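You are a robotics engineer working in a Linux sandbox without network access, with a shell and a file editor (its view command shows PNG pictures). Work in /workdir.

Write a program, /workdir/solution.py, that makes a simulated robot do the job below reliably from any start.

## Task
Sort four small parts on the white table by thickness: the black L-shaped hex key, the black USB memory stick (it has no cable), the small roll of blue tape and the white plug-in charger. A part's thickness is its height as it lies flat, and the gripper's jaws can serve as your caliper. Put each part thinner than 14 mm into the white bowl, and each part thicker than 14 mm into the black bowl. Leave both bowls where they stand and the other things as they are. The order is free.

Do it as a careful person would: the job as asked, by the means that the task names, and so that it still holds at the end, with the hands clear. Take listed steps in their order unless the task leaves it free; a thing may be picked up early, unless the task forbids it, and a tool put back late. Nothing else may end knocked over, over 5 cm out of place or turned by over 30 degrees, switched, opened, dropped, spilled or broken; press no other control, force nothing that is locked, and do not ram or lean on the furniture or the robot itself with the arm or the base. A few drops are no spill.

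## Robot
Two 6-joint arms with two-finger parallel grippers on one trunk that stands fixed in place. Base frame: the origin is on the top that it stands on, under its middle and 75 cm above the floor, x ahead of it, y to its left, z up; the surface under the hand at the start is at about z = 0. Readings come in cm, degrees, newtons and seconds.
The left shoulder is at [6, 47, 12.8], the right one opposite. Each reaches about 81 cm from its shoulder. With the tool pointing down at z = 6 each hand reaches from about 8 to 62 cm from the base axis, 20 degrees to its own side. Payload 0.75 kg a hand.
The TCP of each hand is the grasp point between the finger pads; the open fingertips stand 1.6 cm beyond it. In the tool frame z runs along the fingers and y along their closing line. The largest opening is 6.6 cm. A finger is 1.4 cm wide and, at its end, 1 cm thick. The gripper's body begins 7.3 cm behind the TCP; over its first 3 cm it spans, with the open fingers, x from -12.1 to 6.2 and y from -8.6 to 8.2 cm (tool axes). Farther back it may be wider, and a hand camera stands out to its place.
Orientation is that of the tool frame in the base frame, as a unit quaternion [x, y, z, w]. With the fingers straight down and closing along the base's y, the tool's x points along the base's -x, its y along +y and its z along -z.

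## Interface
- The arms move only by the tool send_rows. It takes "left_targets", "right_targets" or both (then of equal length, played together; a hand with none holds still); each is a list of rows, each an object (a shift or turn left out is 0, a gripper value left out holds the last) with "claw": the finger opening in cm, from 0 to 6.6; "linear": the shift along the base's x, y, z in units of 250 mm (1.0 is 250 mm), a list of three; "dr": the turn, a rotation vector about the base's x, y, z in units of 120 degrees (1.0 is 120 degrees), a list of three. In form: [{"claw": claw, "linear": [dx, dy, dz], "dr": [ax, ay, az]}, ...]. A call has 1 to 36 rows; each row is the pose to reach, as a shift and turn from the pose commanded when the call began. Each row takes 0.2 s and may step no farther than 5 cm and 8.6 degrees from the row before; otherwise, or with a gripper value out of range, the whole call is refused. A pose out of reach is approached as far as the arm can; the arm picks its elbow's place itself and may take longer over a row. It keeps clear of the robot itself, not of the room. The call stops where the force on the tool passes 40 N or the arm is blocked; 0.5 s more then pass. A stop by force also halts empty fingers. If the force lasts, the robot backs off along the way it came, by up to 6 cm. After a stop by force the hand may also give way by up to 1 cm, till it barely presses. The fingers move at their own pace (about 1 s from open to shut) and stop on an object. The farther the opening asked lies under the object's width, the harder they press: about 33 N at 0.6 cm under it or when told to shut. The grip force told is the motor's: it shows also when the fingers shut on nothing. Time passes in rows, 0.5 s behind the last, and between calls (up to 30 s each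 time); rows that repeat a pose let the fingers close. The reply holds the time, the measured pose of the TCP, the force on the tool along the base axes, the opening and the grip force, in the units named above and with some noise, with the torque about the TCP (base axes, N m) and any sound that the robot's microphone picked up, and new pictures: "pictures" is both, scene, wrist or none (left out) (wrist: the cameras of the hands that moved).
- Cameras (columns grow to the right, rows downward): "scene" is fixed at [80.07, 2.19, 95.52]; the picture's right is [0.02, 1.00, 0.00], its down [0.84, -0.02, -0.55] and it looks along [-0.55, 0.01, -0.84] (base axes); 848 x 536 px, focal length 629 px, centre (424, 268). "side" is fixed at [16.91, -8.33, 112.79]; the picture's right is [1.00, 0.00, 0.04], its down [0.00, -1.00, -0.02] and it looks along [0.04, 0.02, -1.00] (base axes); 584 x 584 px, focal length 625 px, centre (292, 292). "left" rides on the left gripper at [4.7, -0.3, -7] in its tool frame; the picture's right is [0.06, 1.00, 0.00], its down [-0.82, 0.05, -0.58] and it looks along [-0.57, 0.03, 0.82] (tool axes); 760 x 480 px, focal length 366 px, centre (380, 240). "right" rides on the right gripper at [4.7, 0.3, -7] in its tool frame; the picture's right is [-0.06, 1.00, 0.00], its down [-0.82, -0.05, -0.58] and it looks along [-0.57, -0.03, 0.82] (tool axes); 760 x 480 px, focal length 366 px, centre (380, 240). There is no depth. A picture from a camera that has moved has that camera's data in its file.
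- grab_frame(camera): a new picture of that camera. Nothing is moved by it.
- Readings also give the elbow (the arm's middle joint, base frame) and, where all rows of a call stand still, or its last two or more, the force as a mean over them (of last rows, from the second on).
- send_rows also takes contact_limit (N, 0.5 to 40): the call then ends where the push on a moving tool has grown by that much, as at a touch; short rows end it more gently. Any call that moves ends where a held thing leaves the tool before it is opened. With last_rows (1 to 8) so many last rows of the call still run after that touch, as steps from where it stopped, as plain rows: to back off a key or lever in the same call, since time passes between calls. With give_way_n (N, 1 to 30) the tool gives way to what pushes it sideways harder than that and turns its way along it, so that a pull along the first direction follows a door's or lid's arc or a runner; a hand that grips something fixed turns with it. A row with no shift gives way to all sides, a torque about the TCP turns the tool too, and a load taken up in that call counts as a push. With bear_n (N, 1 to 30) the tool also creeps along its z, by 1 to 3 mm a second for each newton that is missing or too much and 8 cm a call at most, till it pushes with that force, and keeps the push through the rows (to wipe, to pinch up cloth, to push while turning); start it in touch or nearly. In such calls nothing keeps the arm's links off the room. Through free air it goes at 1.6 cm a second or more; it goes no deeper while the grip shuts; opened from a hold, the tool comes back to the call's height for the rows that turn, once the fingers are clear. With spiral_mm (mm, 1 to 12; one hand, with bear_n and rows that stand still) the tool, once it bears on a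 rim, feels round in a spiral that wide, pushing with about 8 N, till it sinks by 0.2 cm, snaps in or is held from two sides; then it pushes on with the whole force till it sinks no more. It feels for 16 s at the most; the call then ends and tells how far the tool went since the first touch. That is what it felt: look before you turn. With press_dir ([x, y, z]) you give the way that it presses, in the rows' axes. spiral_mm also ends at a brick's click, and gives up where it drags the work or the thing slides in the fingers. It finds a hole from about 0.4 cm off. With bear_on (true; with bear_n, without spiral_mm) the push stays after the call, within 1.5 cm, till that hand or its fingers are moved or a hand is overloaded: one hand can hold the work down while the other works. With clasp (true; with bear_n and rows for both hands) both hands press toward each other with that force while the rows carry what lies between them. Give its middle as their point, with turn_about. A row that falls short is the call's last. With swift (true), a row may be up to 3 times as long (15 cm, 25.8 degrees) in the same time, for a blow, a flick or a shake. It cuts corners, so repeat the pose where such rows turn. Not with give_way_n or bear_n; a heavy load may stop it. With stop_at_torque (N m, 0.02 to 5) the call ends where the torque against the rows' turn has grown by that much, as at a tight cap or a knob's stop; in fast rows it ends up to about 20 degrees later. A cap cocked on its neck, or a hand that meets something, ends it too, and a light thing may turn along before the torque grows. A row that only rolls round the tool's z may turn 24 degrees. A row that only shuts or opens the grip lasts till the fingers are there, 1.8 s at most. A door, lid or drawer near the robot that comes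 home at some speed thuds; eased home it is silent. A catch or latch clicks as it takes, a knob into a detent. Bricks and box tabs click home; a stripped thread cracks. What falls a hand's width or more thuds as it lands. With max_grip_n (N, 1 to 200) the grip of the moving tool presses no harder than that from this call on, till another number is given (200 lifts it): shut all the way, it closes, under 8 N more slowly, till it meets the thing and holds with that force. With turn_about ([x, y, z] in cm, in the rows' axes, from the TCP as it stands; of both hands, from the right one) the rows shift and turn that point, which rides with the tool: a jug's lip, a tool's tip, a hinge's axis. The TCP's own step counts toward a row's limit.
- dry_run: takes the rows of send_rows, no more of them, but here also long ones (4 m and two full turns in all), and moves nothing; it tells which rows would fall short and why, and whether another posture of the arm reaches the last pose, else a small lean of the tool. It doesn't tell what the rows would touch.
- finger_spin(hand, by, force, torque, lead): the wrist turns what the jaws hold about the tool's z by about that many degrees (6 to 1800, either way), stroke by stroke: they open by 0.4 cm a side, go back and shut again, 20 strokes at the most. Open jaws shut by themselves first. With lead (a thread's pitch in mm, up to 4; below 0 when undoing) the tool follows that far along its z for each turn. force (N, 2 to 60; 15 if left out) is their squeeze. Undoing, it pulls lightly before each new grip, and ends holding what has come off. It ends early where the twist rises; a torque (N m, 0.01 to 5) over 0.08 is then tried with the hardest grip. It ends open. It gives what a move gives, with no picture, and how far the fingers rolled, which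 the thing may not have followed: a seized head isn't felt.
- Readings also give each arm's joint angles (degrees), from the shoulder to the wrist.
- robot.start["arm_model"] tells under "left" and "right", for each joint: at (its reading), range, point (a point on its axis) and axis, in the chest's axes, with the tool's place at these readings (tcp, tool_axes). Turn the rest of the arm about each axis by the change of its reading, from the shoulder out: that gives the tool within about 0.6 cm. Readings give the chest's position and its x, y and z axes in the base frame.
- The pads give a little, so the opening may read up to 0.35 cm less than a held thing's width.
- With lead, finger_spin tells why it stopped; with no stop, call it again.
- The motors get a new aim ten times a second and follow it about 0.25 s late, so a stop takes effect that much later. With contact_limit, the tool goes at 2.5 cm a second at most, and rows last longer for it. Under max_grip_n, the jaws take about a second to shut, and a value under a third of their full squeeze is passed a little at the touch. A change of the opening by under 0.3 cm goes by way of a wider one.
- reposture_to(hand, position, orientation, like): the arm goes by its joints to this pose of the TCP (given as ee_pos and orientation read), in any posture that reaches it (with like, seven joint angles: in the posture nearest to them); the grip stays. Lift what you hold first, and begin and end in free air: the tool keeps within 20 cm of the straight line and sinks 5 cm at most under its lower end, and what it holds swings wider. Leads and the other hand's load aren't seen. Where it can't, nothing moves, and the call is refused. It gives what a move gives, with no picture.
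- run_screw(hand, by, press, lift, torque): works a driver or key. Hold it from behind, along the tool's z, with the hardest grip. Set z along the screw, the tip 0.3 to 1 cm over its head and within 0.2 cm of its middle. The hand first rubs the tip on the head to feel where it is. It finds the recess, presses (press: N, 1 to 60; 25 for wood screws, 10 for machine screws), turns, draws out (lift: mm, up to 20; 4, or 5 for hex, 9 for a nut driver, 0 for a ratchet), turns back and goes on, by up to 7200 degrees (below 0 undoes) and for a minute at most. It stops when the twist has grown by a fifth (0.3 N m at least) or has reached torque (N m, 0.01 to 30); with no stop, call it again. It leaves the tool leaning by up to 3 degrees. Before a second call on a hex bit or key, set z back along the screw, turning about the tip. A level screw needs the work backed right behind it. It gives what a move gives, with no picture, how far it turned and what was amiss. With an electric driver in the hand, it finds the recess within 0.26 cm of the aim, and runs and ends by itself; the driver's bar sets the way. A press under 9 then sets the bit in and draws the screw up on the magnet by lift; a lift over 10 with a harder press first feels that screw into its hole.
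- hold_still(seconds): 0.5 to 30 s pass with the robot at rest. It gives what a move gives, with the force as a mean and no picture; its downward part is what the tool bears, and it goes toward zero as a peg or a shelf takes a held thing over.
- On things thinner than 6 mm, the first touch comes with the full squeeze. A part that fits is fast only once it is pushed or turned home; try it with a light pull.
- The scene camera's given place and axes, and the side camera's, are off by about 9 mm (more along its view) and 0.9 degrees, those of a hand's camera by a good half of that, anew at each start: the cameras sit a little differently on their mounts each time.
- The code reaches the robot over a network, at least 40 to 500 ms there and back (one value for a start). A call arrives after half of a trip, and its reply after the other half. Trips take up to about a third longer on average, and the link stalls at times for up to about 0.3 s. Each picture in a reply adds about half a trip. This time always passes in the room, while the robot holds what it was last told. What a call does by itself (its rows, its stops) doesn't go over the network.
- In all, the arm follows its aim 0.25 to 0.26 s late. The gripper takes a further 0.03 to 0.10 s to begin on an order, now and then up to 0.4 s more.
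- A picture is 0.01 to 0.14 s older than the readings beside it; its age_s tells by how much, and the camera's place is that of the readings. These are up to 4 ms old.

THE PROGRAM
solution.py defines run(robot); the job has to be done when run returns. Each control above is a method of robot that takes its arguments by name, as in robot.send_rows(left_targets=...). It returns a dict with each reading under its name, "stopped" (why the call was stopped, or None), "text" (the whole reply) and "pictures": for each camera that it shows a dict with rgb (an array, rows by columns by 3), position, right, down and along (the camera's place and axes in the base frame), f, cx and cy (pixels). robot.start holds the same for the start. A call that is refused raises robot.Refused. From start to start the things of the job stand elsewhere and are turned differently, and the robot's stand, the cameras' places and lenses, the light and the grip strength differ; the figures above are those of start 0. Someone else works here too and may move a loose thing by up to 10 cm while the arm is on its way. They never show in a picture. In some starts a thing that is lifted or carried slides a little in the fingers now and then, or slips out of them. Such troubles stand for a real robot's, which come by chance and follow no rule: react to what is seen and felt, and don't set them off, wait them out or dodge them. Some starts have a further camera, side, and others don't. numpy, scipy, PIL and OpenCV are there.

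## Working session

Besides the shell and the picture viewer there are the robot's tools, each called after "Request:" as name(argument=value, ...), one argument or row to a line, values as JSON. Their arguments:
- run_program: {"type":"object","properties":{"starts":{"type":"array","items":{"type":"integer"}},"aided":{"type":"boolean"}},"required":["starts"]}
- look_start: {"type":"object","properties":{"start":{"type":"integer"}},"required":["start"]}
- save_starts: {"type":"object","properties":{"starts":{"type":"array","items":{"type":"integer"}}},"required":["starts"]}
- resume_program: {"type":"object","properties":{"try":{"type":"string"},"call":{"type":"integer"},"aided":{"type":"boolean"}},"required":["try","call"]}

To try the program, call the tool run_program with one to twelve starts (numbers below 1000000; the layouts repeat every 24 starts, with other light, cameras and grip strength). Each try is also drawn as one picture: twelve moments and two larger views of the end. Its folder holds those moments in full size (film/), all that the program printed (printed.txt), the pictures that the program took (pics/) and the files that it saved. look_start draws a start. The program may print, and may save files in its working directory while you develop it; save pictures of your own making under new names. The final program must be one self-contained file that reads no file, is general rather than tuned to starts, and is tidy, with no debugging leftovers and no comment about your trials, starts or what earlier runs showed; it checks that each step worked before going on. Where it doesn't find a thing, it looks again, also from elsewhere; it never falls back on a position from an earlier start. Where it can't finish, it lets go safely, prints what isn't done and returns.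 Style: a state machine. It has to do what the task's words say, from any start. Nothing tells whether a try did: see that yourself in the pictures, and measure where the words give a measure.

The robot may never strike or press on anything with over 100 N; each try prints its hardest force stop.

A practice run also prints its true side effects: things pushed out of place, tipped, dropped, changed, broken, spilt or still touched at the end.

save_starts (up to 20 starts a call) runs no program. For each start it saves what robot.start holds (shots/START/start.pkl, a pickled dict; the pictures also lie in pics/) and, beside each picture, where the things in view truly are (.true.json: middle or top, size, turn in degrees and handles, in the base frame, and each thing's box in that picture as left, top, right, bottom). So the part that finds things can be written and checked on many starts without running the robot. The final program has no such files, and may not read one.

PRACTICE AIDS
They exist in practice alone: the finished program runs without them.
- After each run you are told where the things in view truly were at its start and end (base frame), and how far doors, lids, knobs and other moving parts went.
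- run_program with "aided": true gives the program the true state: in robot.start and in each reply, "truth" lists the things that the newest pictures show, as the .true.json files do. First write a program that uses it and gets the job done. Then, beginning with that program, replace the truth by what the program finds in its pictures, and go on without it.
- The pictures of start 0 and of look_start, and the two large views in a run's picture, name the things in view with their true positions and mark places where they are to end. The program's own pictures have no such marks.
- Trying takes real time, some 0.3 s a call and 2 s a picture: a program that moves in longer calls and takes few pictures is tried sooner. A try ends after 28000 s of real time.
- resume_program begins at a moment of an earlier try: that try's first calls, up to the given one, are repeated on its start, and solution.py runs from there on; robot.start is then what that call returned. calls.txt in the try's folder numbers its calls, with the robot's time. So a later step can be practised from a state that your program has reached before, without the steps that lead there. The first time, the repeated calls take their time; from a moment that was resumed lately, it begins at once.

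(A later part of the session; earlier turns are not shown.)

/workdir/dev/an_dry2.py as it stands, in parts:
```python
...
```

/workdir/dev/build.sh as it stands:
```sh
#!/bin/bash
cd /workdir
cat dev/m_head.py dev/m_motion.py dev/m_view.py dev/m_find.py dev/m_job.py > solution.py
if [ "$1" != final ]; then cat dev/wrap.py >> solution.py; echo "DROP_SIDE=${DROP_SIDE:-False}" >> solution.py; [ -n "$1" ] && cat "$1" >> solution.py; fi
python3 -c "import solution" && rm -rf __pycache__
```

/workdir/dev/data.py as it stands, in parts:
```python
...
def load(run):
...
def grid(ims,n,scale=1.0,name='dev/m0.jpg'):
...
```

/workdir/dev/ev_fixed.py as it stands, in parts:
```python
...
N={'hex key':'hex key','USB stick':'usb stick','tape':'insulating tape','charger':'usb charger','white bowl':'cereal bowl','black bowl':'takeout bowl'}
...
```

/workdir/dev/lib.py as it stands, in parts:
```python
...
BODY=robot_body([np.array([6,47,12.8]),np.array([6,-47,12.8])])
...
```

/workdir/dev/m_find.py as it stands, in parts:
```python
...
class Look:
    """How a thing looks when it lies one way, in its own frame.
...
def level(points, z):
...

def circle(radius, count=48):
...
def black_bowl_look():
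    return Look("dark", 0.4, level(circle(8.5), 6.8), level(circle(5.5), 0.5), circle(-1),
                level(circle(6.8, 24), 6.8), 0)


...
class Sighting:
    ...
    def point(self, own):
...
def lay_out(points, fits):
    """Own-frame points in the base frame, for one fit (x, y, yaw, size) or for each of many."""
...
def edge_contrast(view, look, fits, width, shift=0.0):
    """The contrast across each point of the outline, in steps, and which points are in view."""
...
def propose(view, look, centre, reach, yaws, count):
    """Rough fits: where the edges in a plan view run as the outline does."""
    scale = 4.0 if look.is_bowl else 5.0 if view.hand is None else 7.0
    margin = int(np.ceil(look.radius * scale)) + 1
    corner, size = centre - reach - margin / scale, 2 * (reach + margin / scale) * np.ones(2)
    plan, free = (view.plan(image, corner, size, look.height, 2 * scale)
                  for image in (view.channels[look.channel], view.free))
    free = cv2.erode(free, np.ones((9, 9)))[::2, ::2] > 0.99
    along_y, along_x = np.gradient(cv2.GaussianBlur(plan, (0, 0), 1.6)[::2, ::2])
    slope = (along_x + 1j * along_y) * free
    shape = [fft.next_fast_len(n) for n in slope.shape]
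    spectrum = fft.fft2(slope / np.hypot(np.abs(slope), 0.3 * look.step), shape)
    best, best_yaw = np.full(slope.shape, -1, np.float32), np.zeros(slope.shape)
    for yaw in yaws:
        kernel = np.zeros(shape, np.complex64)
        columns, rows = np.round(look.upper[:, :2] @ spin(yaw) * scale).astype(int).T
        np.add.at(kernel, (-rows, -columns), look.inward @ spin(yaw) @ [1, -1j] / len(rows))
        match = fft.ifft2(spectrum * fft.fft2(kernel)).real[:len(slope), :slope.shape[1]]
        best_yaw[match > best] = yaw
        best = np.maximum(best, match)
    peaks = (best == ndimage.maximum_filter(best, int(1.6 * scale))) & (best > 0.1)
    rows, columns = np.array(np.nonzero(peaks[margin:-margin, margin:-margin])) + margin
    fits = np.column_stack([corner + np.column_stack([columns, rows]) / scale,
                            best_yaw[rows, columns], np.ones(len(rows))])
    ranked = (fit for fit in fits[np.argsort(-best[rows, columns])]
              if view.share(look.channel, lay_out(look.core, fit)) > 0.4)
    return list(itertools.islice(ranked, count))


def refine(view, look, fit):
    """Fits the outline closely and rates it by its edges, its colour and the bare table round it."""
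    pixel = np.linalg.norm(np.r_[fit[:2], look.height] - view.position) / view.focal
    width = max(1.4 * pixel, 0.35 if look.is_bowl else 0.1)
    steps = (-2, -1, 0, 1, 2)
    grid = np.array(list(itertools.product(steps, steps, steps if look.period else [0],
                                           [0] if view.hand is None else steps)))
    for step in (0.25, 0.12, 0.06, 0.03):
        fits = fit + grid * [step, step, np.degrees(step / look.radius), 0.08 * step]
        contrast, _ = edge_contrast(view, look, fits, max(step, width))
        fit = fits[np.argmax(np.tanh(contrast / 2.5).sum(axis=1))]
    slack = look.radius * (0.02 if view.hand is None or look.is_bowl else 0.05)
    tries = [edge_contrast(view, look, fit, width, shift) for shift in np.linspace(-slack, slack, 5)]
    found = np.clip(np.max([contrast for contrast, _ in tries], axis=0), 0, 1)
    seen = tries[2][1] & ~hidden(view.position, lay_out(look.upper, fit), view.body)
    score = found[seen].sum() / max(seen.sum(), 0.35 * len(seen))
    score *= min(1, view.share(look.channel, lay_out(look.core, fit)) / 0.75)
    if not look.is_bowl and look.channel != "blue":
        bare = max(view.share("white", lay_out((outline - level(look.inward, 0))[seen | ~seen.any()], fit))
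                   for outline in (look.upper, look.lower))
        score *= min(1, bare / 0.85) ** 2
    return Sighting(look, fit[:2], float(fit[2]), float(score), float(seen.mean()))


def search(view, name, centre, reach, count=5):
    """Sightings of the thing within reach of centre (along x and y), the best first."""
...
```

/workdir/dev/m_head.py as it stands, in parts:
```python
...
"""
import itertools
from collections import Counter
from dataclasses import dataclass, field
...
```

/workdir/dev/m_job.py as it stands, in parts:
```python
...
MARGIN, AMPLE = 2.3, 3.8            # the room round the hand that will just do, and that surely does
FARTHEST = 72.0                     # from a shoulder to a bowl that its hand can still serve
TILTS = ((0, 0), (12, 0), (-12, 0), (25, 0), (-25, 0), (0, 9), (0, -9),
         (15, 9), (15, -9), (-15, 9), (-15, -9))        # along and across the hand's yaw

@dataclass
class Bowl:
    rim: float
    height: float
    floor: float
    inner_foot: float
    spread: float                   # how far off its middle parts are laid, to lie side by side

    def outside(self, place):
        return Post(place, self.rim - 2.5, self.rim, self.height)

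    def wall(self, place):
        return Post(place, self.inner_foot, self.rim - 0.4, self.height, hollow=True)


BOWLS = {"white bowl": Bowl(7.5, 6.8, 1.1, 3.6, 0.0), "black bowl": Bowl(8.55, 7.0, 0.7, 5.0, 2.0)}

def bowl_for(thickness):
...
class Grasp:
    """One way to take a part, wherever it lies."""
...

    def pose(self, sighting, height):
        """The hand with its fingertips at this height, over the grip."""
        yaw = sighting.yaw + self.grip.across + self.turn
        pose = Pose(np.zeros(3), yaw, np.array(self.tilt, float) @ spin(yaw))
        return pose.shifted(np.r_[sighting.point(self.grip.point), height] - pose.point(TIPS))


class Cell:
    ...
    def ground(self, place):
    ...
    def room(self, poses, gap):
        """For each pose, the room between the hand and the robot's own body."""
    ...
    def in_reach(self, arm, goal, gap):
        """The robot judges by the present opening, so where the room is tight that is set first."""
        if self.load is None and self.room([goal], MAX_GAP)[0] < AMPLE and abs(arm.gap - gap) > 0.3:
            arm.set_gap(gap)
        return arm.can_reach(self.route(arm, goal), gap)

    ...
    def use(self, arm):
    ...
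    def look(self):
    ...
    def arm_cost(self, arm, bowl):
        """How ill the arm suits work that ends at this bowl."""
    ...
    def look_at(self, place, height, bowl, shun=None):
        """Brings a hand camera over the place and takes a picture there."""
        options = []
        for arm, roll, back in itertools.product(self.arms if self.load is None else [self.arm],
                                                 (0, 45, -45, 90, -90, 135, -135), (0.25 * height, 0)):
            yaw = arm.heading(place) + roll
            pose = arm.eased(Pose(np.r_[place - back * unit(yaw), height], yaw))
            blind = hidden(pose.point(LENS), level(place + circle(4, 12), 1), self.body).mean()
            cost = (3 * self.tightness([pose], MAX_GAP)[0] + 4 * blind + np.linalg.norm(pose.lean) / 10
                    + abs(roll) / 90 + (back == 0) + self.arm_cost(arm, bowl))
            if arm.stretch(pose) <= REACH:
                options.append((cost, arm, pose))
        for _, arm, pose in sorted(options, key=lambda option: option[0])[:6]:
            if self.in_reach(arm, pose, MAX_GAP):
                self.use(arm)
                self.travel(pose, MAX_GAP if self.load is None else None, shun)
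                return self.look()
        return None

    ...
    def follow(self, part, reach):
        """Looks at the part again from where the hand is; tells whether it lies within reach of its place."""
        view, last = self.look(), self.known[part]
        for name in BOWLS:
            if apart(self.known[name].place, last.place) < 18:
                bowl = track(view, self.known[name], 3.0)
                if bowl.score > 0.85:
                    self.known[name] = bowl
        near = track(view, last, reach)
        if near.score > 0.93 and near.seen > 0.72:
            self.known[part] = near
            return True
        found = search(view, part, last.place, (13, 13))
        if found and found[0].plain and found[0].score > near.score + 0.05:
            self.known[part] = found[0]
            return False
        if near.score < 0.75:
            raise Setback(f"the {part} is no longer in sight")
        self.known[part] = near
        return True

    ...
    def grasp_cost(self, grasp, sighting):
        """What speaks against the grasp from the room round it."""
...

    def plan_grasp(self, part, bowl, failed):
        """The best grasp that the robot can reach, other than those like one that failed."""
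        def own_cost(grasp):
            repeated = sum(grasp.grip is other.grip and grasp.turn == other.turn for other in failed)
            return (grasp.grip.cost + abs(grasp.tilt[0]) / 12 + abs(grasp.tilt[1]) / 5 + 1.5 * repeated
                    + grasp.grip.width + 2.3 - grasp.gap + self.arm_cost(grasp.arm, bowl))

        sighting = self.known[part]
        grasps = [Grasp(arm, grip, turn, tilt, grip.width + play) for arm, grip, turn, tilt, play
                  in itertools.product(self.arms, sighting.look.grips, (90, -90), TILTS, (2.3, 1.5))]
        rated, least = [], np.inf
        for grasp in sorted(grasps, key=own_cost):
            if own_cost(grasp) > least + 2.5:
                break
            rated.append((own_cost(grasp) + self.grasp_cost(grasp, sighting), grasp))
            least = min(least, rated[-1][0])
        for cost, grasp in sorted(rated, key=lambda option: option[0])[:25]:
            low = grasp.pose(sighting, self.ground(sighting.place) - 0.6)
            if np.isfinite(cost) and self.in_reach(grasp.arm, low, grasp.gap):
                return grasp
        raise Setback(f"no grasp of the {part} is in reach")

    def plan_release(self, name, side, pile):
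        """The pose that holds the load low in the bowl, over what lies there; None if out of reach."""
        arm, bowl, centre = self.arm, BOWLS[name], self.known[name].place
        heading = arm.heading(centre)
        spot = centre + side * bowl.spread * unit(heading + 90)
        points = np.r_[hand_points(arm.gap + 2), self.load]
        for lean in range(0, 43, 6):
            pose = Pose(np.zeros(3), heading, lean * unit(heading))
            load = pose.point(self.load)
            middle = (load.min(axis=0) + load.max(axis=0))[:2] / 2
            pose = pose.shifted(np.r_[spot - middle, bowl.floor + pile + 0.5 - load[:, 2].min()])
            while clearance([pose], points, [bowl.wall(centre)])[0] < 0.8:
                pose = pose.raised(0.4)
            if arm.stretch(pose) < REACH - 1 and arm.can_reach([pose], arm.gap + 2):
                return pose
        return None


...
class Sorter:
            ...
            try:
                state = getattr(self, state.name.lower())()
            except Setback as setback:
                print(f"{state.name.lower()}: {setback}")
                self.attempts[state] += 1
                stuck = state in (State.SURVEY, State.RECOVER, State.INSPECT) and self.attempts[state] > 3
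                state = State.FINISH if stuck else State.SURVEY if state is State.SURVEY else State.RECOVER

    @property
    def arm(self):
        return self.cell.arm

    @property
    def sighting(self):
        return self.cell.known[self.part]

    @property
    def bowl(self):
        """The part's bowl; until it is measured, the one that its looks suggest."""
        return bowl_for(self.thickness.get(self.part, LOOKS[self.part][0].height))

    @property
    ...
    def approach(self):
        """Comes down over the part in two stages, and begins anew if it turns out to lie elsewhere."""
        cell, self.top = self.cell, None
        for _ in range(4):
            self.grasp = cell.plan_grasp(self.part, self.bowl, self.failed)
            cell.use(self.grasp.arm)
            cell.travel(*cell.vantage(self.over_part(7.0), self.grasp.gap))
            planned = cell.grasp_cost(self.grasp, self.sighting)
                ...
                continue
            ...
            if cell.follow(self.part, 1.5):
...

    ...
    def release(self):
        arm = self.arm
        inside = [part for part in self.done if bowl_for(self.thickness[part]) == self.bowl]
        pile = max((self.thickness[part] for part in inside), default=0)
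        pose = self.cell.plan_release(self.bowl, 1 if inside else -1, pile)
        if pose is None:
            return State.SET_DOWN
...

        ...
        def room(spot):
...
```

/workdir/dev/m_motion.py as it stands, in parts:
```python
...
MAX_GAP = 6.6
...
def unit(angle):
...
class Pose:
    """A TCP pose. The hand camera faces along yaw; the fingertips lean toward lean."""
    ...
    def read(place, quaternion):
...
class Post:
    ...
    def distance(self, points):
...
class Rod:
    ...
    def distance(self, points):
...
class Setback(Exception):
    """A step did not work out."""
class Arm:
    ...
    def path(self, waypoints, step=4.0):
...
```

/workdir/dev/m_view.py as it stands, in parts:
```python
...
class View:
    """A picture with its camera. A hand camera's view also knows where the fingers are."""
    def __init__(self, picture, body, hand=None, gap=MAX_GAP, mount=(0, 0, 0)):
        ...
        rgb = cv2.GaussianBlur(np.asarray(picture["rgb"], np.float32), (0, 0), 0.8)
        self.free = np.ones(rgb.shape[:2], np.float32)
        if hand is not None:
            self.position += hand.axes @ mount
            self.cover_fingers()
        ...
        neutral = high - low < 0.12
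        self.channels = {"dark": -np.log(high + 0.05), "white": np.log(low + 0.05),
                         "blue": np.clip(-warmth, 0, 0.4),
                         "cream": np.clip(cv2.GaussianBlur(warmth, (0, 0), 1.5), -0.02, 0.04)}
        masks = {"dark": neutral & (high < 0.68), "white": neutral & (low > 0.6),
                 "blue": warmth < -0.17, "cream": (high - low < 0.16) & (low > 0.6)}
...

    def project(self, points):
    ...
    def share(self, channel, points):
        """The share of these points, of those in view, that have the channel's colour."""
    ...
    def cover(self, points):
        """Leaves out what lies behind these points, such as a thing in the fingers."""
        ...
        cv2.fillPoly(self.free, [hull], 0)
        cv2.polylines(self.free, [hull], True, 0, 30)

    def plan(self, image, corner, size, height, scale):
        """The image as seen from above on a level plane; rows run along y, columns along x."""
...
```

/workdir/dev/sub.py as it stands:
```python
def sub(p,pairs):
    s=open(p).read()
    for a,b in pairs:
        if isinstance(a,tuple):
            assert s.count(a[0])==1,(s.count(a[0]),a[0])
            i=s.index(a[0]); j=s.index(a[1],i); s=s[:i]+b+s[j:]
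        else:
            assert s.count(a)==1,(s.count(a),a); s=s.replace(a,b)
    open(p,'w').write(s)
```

```bash
cd /workdir; python3 dev/an_dry2.py runs/014_start10/dry.pkl
```

```text
g5 -30 0: - | - | - | 
g5 -30 45: - | - | - | 
g5 -30 90: - | - | - | 
g5 -30 180: - | - | - | 
g5 -30 -135: r10.0 cl1.4 | - | - | 
g5 -30 -90: r11.0 cl-0.1 | - | - | 
g5 -30 -45: - | - | - | 
g5 0 0: r9.0 cl0.4 | r7.0 cl1.1 free | r7.0 cl2.1 free | 
g5 0 45: r9.5 cl0.9 | r8.0 cl0.7 | r7.0 cl0.3 free | 
g5 0 135: - | - | - | 
g5 0 180: r19.5 cl5.0 houl | r19.5 cl8.5 houl | r19.5 cl12.5 houl | 
g5 0 -135: r10.0 cl1.4 | r8.5 cl1.1 | r7.0 cl0.3 free | 
g5 0 -90: r11.0 cl-0.1 | r9.0 cl0.9 | r8.0 cl0.7 | 
g5 0 -45: r9.5 cl0.9 | r8.0 cl0.7 | r7.0 cl0.3 free | 
g5 40 0: r9.5 cl0.9 | r7.0 cl1.1 free | r7.0 cl2.1 free | 
g5 40 90: - | - | - | 
g5 40 135: - | - | - | 
g5 40 180: r13.5 cl-0.7 | r9.0 cl-0.4 | r7.0 cl1.5 free | 
g5 40 -135: r9.5 cl0.9 | r8.5 cl1.1 | r7.0 cl0.3 free | 
g5 40 -90: r11.0 cl-0.1 | r9.0 cl0.9 | r8.0 cl0.7 | 
g5 40 -45: r9.5 cl0.9 | r8.5 cl1.1 | r7.0 cl0.3 free | 
g5 80 45: - | - | - | 
g5 80 90: - | - | - | 
g5 80 135: r9.5 cl0.9 | r8.5 cl1.1 | r7.0 cl0.3 free | 
g5 80 180: r14.0 cl-0.4 | r10.0 cl0.0 | r7.0 cl0.3 free | 
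g5 80 -135: r9.5 cl0.9 | r8.5 cl1.1 | r7.0 cl0.3 free | 
g5 80 -90: r11.0 cl-0.1 | r9.0 cl0.9 | r8.0 cl0.7 | 
g5 80 -45: r9.5 cl0.9 | r8.0 cl0.7 | r7.0 cl0.3 free | 
g0 -30 0: - | - | - | 
g0 -30 45: - | - | - | 
g0 -30 90: - | - | - | 
g0 -30 180: - | - | - | 
g0 -30 -135: r9.0 cl0.8 | - | - | 
g0 -30 -90: r11.0 cl-0.1 | - | - | 
g0 -30 -45: - | - | - | 
g0 0 0: r9.0 cl0.4 | r7.0 cl1.1 free | r7.0 cl1.7 free | 
g0 0 45: r9.5 cl1.2 | r7.0 cl1.0 free | r7.0 cl1.6 free | 
g0 0 135: - | - | - | 
g0 0 180: r19.5 cl5.0 houl | r19.5 cl8.5 houl | r19.5 cl12.5 houl | 
g0 0 -135: r9.0 cl0.8 | r7.5 cl1.5 | r7.0 cl1.6 free | 
g0 0 -90: r11.0 cl-0.1 | r7.0 cl0.0 free | r7.0 cl1.9 free | 
g0 0 -45: r8.5 cl0.5 | r7.0 cl1.0 free | r7.0 cl1.6 free | 
g0 40 0: r9.5 cl0.9 | r7.0 cl1.1 free | r7.0 cl1.7 free | 
g0 40 90: - | - | - | 
g0 40 135: - | - | - | 
g0 40 180: r13.5 cl-0.7 | r9.0 cl-0.4 | r7.0 cl1.5 free | 
g0 40 -135: r8.5 cl0.5 | r7.5 cl1.5 | r7.0 cl1.6 free | 
g0 40 -90: r11.0 cl-0.1 | r7.5 cl0.2 | r7.0 cl1.9 free | 
g0 40 -45: r8.5 cl0.5 | r7.0 cl1.0 free | r7.0 cl1.6 free | 
g0 80 45: - | - | - | 
g0 80 90: - | - | - | 
g0 80 135: r8.5 cl0.5 | r7.0 cl1.0 free | r7.0 cl1.6 free | 
g0 80 180: r14.0 cl-0.4 | r10.0 cl0.0 | r7.0 cl0.3 free | 
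g0 80 -135: r8.5 cl0.5 | r7.0 cl1.0 free | r7.0 cl1.6 free | 
g0 80 -90: r11.0 cl-0.1 | r7.0 cl-0.4 free | r7.0 cl1.9 free | 
g0 80 -45: r8.5 cl0.5 | r7.0 cl1.0 free | r7.0 cl1.6 free | 
```

```bash
cd /workdir; grep "wrist" runs/013_start10/trace.txt | cut -c1-90 | head -24; grep -h "wrist" runs/013_start*/trace.txt | python3 -c "
import sys,re,numpy as np,collections
D=collections.defaultdict(list)
for l in sys.stdin:
    m=re.search(r'wrist ([a-zA-Z ]+): \[([\d.]+) s([\d.]+) e\[([-\d.]+), ([-\d.]+)',l)
    if m and float(m.group(2))>.8: D[m.group(1)].append(np.hypot(float(m.group(4)),float(m.group(5))))
for k,v in D.items(): print(k,len(v),np.round(np.percentile(v,[50,90,100]),1))"
```

```text
    p4 wrist white bowl: [0.86 s0.81 e[0.9, -0.1]] [0.84 s0.83 e[0.9, -0.1]]
    p5 wrist black bowl: [1.00 s0.79 e[0.5, -0.1]] [0.79 s0.81 e[0.8, -2.0]]
    p6 wrist charger: [1.00 s1.00 e[-1.0, -0.6]] [0.54 s0.81 e[-14.0, -1.9]]
    p7 wrist charger: [1.00 s1.00 e[-0.9, -0.5]] [0.50 s1.00 e[-0.6, -2.0]]
    p8 wrist charger: [1.00 s1.00 e[-1.0, -0.5]] [0.53 s1.00 e[-0.7, -1.7]]
    p9 wrist tape: [1.00 s1.00 e[-0.9, -0.6]]
    p13 wrist black bowl: [1.00 s0.38 e[-0.7, -1.5]] [1.00 s0.40 e[0.5, -0.7]]
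    p14 wrist black bowl: [1.00 s0.58 e[-0.4, -0.4]] [0.89 s0.56 e[-1.7, 0.6]]
    p15 wrist USB stick: [1.00 s1.00 e[1.0, 0.6]] [0.67 s1.00 e[1.7, 1.3]]
    p19 wrist white bowl: [0.97 s0.56 e[0.1, -0.8]] [0.86 s0.54 e[-0.7, -1.2]]
    p20 wrist white bowl: [0.93 s0.79 e[0.9, -0.1]] [0.81 s0.78 e[0.9, -0.1]]
    p21 wrist hex key: [1.00 s1.00 e[1.2, 0.7]] [0.55 s1.00 e[-4.9, -0.0]]
    p24 wrist white bowl: [0.87 s0.40 e[1.0, -0.0]] [0.81 s0.44 e[0.5, -0.4]]
    p25 wrist white bowl: [0.95 s0.83 e[0.9, -0.1]] [0.89 s0.81 e[0.9, -0.1]]
    p26 wrist charger: [1.00 s1.00 e[-1.0, -0.6]] [0.44 s0.95 e[-5.3, 0.5]]
    p27 wrist charger: [1.00 s1.00 e[-1.0, -0.6]] [0.73 s1.00 e[-0.7, -1.5]]
    p28 wrist charger: [1.00 s1.00 e[-1.0, -0.6]] [0.57 s1.00 e[-0.7, -1.6]]
    p29 wrist charger: [1.00 s1.00 e[-1.0, -0.6]] [0.63 s1.00 e[-0.7, -1.6]]
white bowl 33 [ 0.7  1.3 16. ]
black bowl 25 [0.9 1.6 1.7]
charger 18 [1.2 1.3 1.5]
tape 7 [0.9 1.2 1.2]
USB stick 11 [0.9 1.3 1.4]
hex key 12 [0.9 1.4 3.4]
```

```bash
cd /workdir; cat > /tmp/e.py <<'E'
import sys; sys.path.insert(0,'dev')
from sub import sub
sub('dev/m_view.py',[('''        self.channels = {"dark": -np.log(high + 0.05), "white": np.log(low + 0.05),
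''','''        self.channels = {"dark": -np.log(high + 0.05), "black": -np.log(np.maximum(high, 0.3)),
                         "white": np.log(low + 0.05),
'''),
('''masks = {"dark": neutral & (high < 0.68), "white"''','''masks = {"dark": neutral & (high < 0.68), "black": high < 0.5, "white"'''),
])
sub('dev/m_find.py',[('Look("dark", 0.4, level(circle(8.5)','Look("black", 0.4, level(circle(8.5)')])
E
python3 /tmp/e.py; cat > dev/ev_bb.py <<'E'
from lib import *
import re
from ev_fixed import N
name=sys.argv[1]
for run in sys.argv[2:]:
  out=[]
  for e in load(run):
    if e['cam'] in('left','right') and e['found'] and e['found'][0][0]==name and e['found'][0][2]>.7:
        P=Pose.read(*e['pose']); v=View(e['pic'],BODY,P,e['gap'],e['mount'])
        if e['load'] is not None: v.cover(P.point(e['load']))
        c=np.array(e['truth'][N[name]]['centre'][:2]); old=e['found'][0][1].mean(0)[:2]-c
        f=search(v,name,c,(16,16))
        out.append('%d%s%s %s>%s %.2f'%(e['i'],e['cam'][0],'L' if e['load'] is not None else '',np.round(old,1).tolist(),np.round(f[0].place-c,1).tolist(),f[0].score))
  print(run[4:],*out,sep=' | ')
E
OMP_NUM_THREADS=1 python3 dev/ev_bb.py "black bowl" $(cd runs; ls -d 013_* 009_*)
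```

```text
start0 | 5r [-0.4, 0.8]>[-0.2, 0.4] 1.00 | 10rL [0.6, 1.5]>[-0.4, 0.5] 1.00 | 11r [-0.4, 1.0]>[-0.3, 0.7] 1.00 | 19rL [0.3, 2.1]>[-0.4, 0.9] 0.77 | 20r [-0.3, 1.1]>[-0.1, 0.5] 1.00
start21 | 5r [-1.0, -0.2]>[-1.0, -0.1] 1.00 | 12rL [-1.1, -0.6]>[-0.9, -0.4] 1.00 | 13r [-0.9, -0.1]>[-0.9, -0.1] 1.00 | 18rL [-0.6, 0.8]>[-1.0, -0.4] 0.83 | 19r [-0.8, -0.2]>[-0.9, -0.2] 1.00
start4 | 5r [0.2, 0.1]>[0.1, -0.4] 1.00 | 10rL [-0.2, 0.8]>[0.3, -0.1] 0.77 | 11r [0.0, -0.3]>[-0.1, -0.1] 1.00 | 17rL [-2.4, -2.3]>[-0.4, -0.9] 0.71 | 18rL [-0.2, -0.4]>[-0.2, -0.6] 0.89 | 19r [-0.0, -0.4]>[0.1, -0.1] 1.00
start5 | 5l [-0.1, -0.1]>[-0.1, -0.2] 1.00 | 10lL [0.2, -0.3]>[0.2, -0.3] 1.00 | 11l [0.2, -0.3]>[0.1, -0.1] 1.00 | 18lL [0.9, 0.0]>[0.3, -0.3] 0.83 | 19l [0.2, -0.3]>[0.2, -0.3] 1.00
start10 | 5r [0.5, -0.1]>[0.5, -0.3] 1.00 | 13lL [-0.7, -1.5]>[-0.3, -0.5] 0.89 | 14l [-0.4, -0.4]>[-0.4, -0.4] 1.00
start13 | 5l [0.2, -0.7]>[0.4, -0.9] 0.99 | 10lL [1.6, -0.4]>[0.4, -0.6] 1.00 | 11l [1.3, -0.9]>[0.5, -0.8] 1.00 | 16lL [0.8, -1.5]>[0.7, -0.7] 0.77 | 17l [1.3, -1.0]>[0.5, -0.4] 1.00
start14 | 5r [0.4, 0.7]>[0.1, 0.7] 1.00 | 18rL [0.4, 0.7]>[0.4, 0.8] 1.00 | 19r [0.4, 0.8]>[0.4, 0.9] 0.98 | 24rL [0.1, 1.0]>[0.1, 1.3] 0.89 | 25r [0.1, 0.9]>[0.4, 0.8] 1.00
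start18 | 5l [-0.3, 1.3]>[-0.2, 1.3] 1.00 | 10lL [0.2, 0.8]>[-0.1, 0.9] 0.99 | 11l [-0.2, 1.0]>[-0.0, 1.0] 1.00 | 16lL [0.2, 1.1]>[0.0, 0.9] 1.00 | 17l [-0.2, 1.2]>[-0.2, 1.2] 1.00
start22 | 5r [0.4, -0.5]>[0.4, -0.5] 1.00 | 10rL [1.1, 0.8]>[0.1, -0.6] 0.89 | 11r [0.4, -0.4]>[0.2, -0.2] 1.00 | 16rL [2.3, 0.1]>[0.1, -0.5] 0.65 | 17r [0.1, -0.6]>[0.2, -0.3] 1.00
start4 | 5r [0.2, 0.1]>[-0.3, -0.1] 1.00 | 10rL [0.4, 0.7]>[-0.5, -0.5] 0.77 | 11r [0.0, 0.2]>[0.0, -0.2] 1.00 | 17rL [-0.1, -1.0]>[-0.1, -0.1] 0.71 | 18rL [-0.3, 0.8]>[-0.2, -0.3] 0.60 | 19r [-0.1, -0.0]>[-0.2, -0.4] 1.00
```

```bash
cd /workdir; cat > dev/dbg_edge.py <<'E'
from lib import *
from ev_fixed import N
name=sys.argv[1]; ims=[]
for a in sys.argv[2:]:
    run,i=a.split(':'); e=load(run)[int(i)]
    P=Pose.read(*e['pose']); v=View(e['pic'],BODY,P,e['gap'],e['mount'])
    if e['load'] is not None: v.cover(P.point(e['load']))
    c=np.array(e['truth'][N[name]]['centre'][:2]); f=search(v,name,c,(16,16))[0]
    im=(e['pic']['rgb'][...,::-1]*(0.6+0.4*v.free[...,None])).astype(np.uint8).copy(); im[v.free==0,1]//=2
    fit=np.r_[f.place,f.yaw,1]
    T=[edge_contrast(v,f.look,fit,.35 if f.look.is_bowl else .1,s) for s in (-.17,0,.17)]; C=np.max([t[0] for t in T],0)
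    for q,cc,s in zip(v.project(f.outline),C,T[1][1]):
        if s: cv2.circle(im,tuple(np.round(q).astype(int).tolist()),4,(0,255,0) if cc>1 else (0,255,255) if cc>.5 else (0,0,255),-1)
    cv2.putText(im,'%s %.2f share %.2f'%(a[4:],f.score,v.share(f.look.channel,lay_out(f.look.core,fit))),(5,22),0,.8,(0,200,0),2); ims.append(im)
n=min(3,len(ims)); grid(ims,n,{1:1,2:.8,3:.6}[n])
E
OMP_NUM_THREADS=1 python3 dev/dbg_edge.py "black bowl" 013_start22:16 013_start4:18 009_start4:10 013_start13:16 009_start4:17 013_start4:17
```

```text
(no output)
```

View /workdir/dev/m0.jpg

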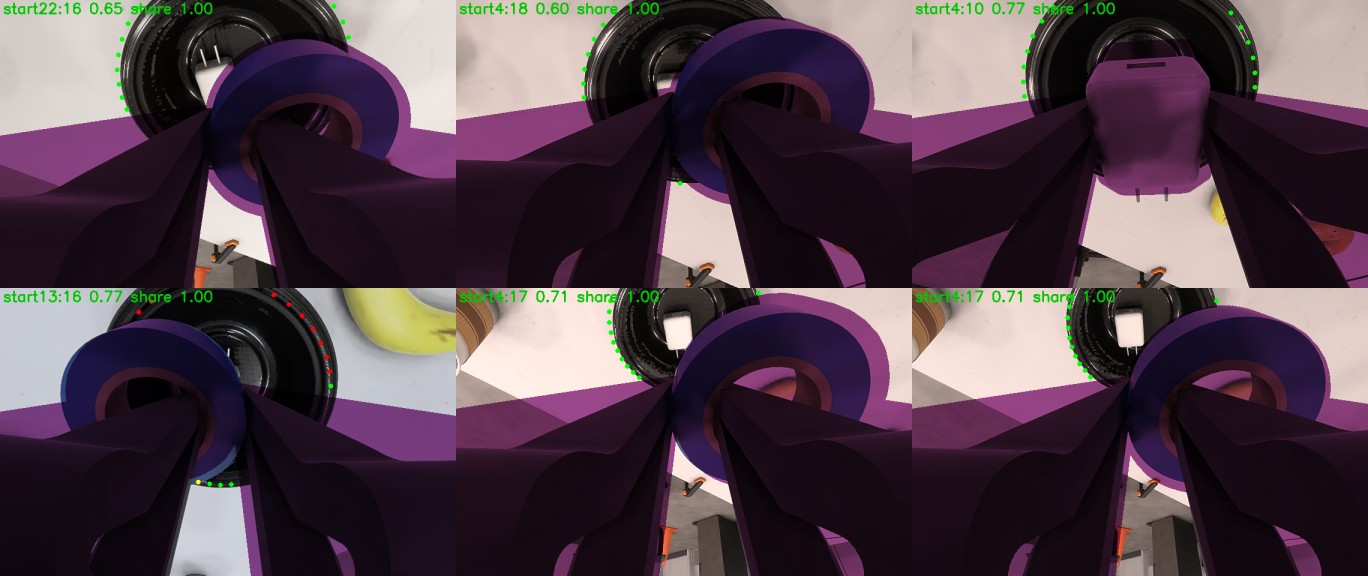

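```bash
cd /workdir; cat > /tmp/e.py <<'E'
import sys; sys.path.insert(0,'dev')
from sub import sub
sub('dev/m_head.py',[('import itertools\n','import heapq\nimport itertools\n')])
sub('dev/m_view.py',[('''        self.free = np.ones(rgb.shape[:2], np.float32)
''','''        self.free = np.ones(rgb.shape[:2], np.float32)
        self.enough = 0.35              # the share of an outline that has to be in view
'''),
('''        cv2.polylines(self.free, [hull], True, 0, 30)
''','''        cv2.polylines(self.free, [hull], True, 0, 30)
        self.enough = 0.22
''')])
sub('dev/m_find.py',[('0.35 * len(seen)','view.enough * len(seen)')])
sub('dev/m_job.py',[
(('TILTS = (','\n\n\n@dataclass\nclass Bowl'),'''TILTS = list(itertools.product((0, 12, -12, 24, -24, 35, -35), (0, 9, -9, 18, -18)))   # along, across'''),
('''    spread: float                   # how far off its middle parts are laid, to lie side by side
''',''),
('Bowl(7.5, 6.8, 1.1, 3.6, 0.0), "black bowl": Bowl(8.55, 7.0, 0.7, 5.0, 2.0)','Bowl(7.5, 6.8, 1.1, 3.6), "black bowl": Bowl(8.55, 7.0, 0.7, 5.0)'),
('''    def pose(self, sighting, height):''','''    @property
    def rise(self):
        """How high the upper fingertip meets the part when the lower one has touched the table."""
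        return (self.gap + self.grip.width) / 2 * np.sin(np.radians(abs(self.tilt[1])))

    def pose(self, sighting, height):'''),
('''        if self.load is None and self.room([goal], MAX_GAP)[0] < AMPLE''','''        self.use(arm)
        if self.load is None and self.room([goal], MAX_GAP)[0] < AMPLE'''),
('''            if self.in_reach(arm, pose, MAX_GAP):
                self.use(arm)
''','''            if self.in_reach(arm, pose, MAX_GAP):
'''),
('''            cell.use(self.grasp.arm)
''',''),
('near.score < 0.75','near.score < 0.62'),
(('    def plan_grasp(','    def plan_release'),'''    def grasps(self, part, bowl, failed):
        """Grasps from best to worst; the room round one is weighed only once it could be the next."""
        def own_cost(grasp):
            repeated = sum(grasp.grip is other.grip and grasp.turn == other.turn for other in failed)
            return (grasp.grip.cost + abs(grasp.tilt[0]) / 12 + abs(grasp.tilt[1]) / 5 + 1.5 * repeated
                    + grasp.grip.width + 2.3 - grasp.gap + self.arm_cost(grasp.arm, bowl))

        sighting = self.known[part]
        grasps = [Grasp(arm, grip, turn, tilt, grip.width + play) for arm, grip, turn, tilt, play
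                  in itertools.product(self.arms, sighting.look.grips, (90, -90), TILTS, (2.3, 1.5))]
        queue = sorted((own_cost(grasp), False, number) for number, grasp in enumerate(grasps)
                       if grasp.rise < 0.6 * sighting.look.height + 0.1)
        while queue and np.isfinite(queue[0][0]):
            cost, weighed, number = heapq.heappop(queue)
            if weighed:
                yield grasps[number]
            else:
                heapq.heappush(queue, (cost + self.grasp_cost(grasps[number], sighting), True, number))

    def plan_grasp(self, part, bowl, failed):
        """The best grasp that the robot can reach; those like one that failed count as worse."""
        sighting = self.known[part]
        for grasp in itertools.islice(self.grasps(part, bowl, failed), 40):
            if self.in_reach(grasp.arm, grasp.pose(sighting, self.ground(sighting.place) - 0.6), grasp.gap):
                return grasp
        raise Setback(f"no grasp of the {part} is in reach")

'''),
('def plan_release(self, name, side, pile):','def plan_release(self, name, pile):'),
('''        spot = centre + side * bowl.spread * unit(heading + 90)
''',''),
('np.r_[spot - middle,','np.r_[centre - middle,'),
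('''        inside = [part for part in self.done if bowl_for(self.thickness[part]) == self.bowl]
        pile = max((self.thickness[part] for part in inside), default=0)
        pose = self.cell.plan_release(self.bowl, 1 if inside else -1, pile)
''','''        pile = sum(self.thickness[part] for part in self.done if bowl_for(self.thickness[part]) == self.bowl)
        pose = self.cell.plan_release(self.bowl, pile)
'''),
])
E
python3 /tmp/e.py; dev/build.sh; cat dev/ev_fixed.py | head -30; OMP_NUM_THREADS=1 python3 dev/ev_fixed.py 0 40 "black bowl" | tail -8
```

```text
from lib import *
import time
N={'hex key':'hex key','USB stick':'usb stick','tape':'insulating tape','charger':'usb charger','white bowl':'cereal bowl','black bowl':'takeout bowl'}
def tpos(n,t):
    c=np.array(t['centre'][:2]); off={'hex key':[0,-1.5],'USB stick':[-.65,0],'charger':[-.75,0]}.get(n,[0,0])
    return c+np.array(off)@spin(t['yaw'])
if __name__=='__main__':
  res={n:[] for n in N}; t0=time.time()
  kinds=sys.argv[3].split(',') if len(sys.argv)>3 else list(N)
  for s in range(int(sys.argv[1]),int(sys.argv[2])):
    st=pickle.load(open(f'shots/{s}/start.pkl','rb'))
    T={t['name']:t for c in('scene','side') for t in json.load(open(f'shots/{s}/pics/000_{c}.true.json'))['things']}
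    for c in('scene','side'):
        v=View(st['pictures'][c],BODY)
        for n in kinds:
            S=search(v,n,(29,-2),(35,48))
            p=tpos(n,T[N[n]]); good=[x for x in S if np.linalg.norm(x.place-p)<5]; bad=[x for x in S if np.linalg.norm(x.place-p)>=5]
            res[n].append((s,c,good[0].score if good else 0,bad[0].score if bad else 0,np.linalg.norm(good[0].place-p) if good else 0,bad[0].place.round() if bad else None))
  print(time.time()-t0)
  for n in kinds:
    r=res[n]; g=np.array([x[2] for x in r]); b=np.array([x[3] for x in r]); e=np.array([x[4] for x in r])
    print(n,'true',np.percentile(g,[0,10,25,50]).round(2),'false',np.percentile(b,[50,75,90,100]).round(2),'err',np.percentile(e,[50,90,100]).round(1))
    print('   ',[(x[0],x[1],round(x[2],2),round(x[3],2),x[5].tolist() if x[5] is not None else None) for x in r if x[2]<x[3]+.05 or x[2]<.6])
15.053117275238037
black bowl true [0.49 0.65 0.82 0.92] false [0.62 0.69 0.74 1.  ] err [1.2 2.7 4.5]
    [(1, 'side', 0.6, 0.73, [19.0, 41.0]), (6, 'scene', 0.53, 0.53, [50.0, -24.0]), (12, 'side', 0.61, 0.67, [6.0, -43.0]), (13, 'side', 0.7, 0.73, [6.0, -45.0]), (17, 'scene', 0.61, 0.69, [4.0, -37.0]), (19, 'side', 0.65, 1.0, [5.0, 43.0]), (25, 'side', 0.59, 0.8, [7.0, 42.0]), (31, 'scene', 0.66, 0.73, [9.0, 43.0]), (31, 'side', 0.49, 0.63, [8.0, -43.0]), (36, 'side', 0.54, 0.62, [25.0, 35.0]), (37, 'side', 0.65, 0.72, [8.0, -45.0])]
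```

```bash
cd /workdir; for fl in 0.0 0.12 0.2; do sed -i -E "s/\"black\": -np.log\(np.maximum\(high, [0-9.]+\)( \+ 0.05)?\)/\"black\": -np.log(np.maximum(high, $fl) + 0.05)/" dev/m_view.py; echo floor $fl; OMP_NUM_THREADS=1 python3 dev/ev_fixed.py 0 40 "black bowl" | tail -2 | cut -c1-500; done;  OMP_NUM_THREADS=1 python3 dev/ev_bb.py "black bowl" $(cd runs; ls -d 013_* 009_*) | sed -E 's/\[[-0-9., ]*\]>//g'
```

```text
floor 0.0
black bowl true [0.6  0.81 0.9  0.96] false [0.67 0.72 0.76 0.91] err [1.3 2.7 4.5]
    [(1, 'side', 0.64, 0.75, [19.0, 41.0]), (12, 'side', 0.68, 0.67, [6.0, 43.0]), (13, 'side', 0.85, 0.82, [6.0, -45.0]), (25, 'side', 0.69, 0.68, [7.0, -43.0]), (31, 'side', 0.6, 0.67, [8.0, -47.0]), (36, 'side', 0.7, 0.66, [25.0, 35.0])]
floor 0.12
black bowl true [0.55 0.78 0.9  0.96] false [0.69 0.72 0.76 0.91] err [1.2 2.7 4.5]
    [(1, 'side', 0.66, 0.73, [19.0, 41.0]), (12, 'side', 0.64, 0.71, [7.0, -44.0]), (13, 'side', 0.85, 0.82, [6.0, -45.0]), (25, 'side', 0.71, 0.66, [7.0, -43.0]), (31, 'side', 0.55, 0.67, [8.0, -47.0]), (36, 'side', 0.7, 0.66, [25.0, 35.0])]
floor 0.2
black bowl true [0.51 0.72 0.87 0.94] false [0.68 0.71 0.75 0.96] err [1.2 2.7 4.5]
    [(1, 'side', 0.66, 0.71, [18.0, 42.0]), (12, 'scene', 0.91, 0.96, [13.0, -46.0]), (12, 'side', 0.64, 0.69, [6.0, -43.0]), (13, 'side', 0.8, 0.81, [6.0, -45.0]), (17, 'scene', 0.66, 0.68, [4.0, -37.0]), (19, 'side', 0.7, 0.75, [5.0, -42.0]), (25, 'side', 0.66, 0.8, [7.0, 42.0]), (31, 'scene', 0.84, 0.81, [9.0, 45.0]), (31, 'side', 0.51, 0.65, [8.0, -43.0]), (36, 'side', 0.67, 0.72, [6.0, -40.0]), (37, 'side', 0.69, 0.74, [8.0, -45.0])]
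start0 | 5r [-0.2, 0.4] 1.00 | 10rL [-0.4, 0.5] 1.00 | 11r [-0.3, 0.7] 1.00 | 19rL [-0.4, 0.9] 1.00 | 20r [-0.2, 0.5] 1.00
start21 | 5r [-1.0, -0.0] 1.00 | 12rL [-1.0, -0.5] 1.00 | 13r [-0.9, -0.1] 1.00 | 18rL [-0.9, 0.1] 1.00 | 19r [-0.8, -0.2] 1.00
start4 | 5r [-0.1, -0.4] 1.00 | 10rL [0.4, -0.1] 1.00 | 11r [0.1, -0.1] 1.00 | 17rL [-0.3, -0.9] 1.00 | 18rL [-0.2, -0.4] 1.00 | 19r [0.1, -0.1] 1.00
start5 | 5l [0.2, -0.3] 1.00 | 10lL [0.2, -0.3] 1.00 | 11l [0.1, -0.1] 1.00 | 18lL [0.3, -0.3] 1.00 | 19l [0.2, -0.3] 1.00
start10 | 5r [0.6, -0.0] 1.00 | 13lL [-0.3, -0.5] 1.00 | 14l [-0.4, -0.4] 1.00
start13 | 5l [0.6, -0.5] 1.00 | 10lL [0.8, -0.7] 1.00 | 11l [0.5, -0.8] 1.00 | 16lL [0.7, -0.7] 1.00 | 17l [0.4, -1.1] 0.83
start14 | 5r [0.3, 0.7] 1.00 | 18rL [0.4, 0.8] 1.00 | 19r [0.4, 0.9] 0.99 | 24rL [0.1, 1.3] 1.00 | 25r [0.4, 0.8] 1.00
start18 | 5l [-0.3, 1.3] 1.00 | 10lL [0.2, 0.8] 0.87 | 11l [-0.2, 1.0] 1.00 | 16lL [0.2, 1.1] 1.00 | 17l [-0.2, 1.2] 1.00
start22 | 5r [0.4, -0.5] 1.00 | 10rL [0.2, -0.1] 1.00 | 11r [0.2, -0.2] 1.00 | 16rL [0.2, 0.1] 0.95 | 17r [0.2, -0.3] 1.00
start4 | 5r [-0.1, -0.1] 1.00 | 10rL [0.4, 0.0] 1.00 | 11r [0.1, -0.1] 1.00 | 17rL [-0.1, -0.1] 1.00 | 18rL [0.1, -0.7] 0.85 | 19r [0.0, -0.3] 1.00
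```

```bash
cd /workdir; cat > /tmp/e.py <<'E'
import sys; sys.path.insert(0,'dev')
from sub import sub
sub('dev/m_view.py',[(('        self.channels = {"dark"','                         "blue": np.clip'),'''        gloss = 0.0 if hand is None else 0.25           # from close up, black shows highlights this bright
        self.channels = {"dark": -np.log(high + 0.05), "black": -np.log(np.maximum(high, gloss) + 0.05),
                         "white": np.log(low + 0.05),
''')])
sub('dev/m_find.py',[('''              if view.share(look.channel, lay_out(look.core, fit)) > 0.4)''','''              if view.share(look.channel, lay_out(look.core, fit)) > 0.4
              and all(obstacle.distance(np.r_[fit[:2], 3.0]) > 0 for obstacle in view.body))''')])
E
python3 /tmp/e.py; dev/build.sh; OMP_NUM_THREADS=1 python3 dev/ev_fixed.py 0 40 "black bowl" | tail -2 | cut -c1-500
```

```text
black bowl true [0.6  0.81 0.9  0.96] false [0.59 0.66 0.75 0.87] err [1.3 2.7 4.5]
    [(1, 'side', 0.64, 0.75, [19.0, 41.0]), (31, 'side', 0.6, 0.59, [17.0, 33.0]), (36, 'side', 0.7, 0.71, [6.0, -40.0])]
```

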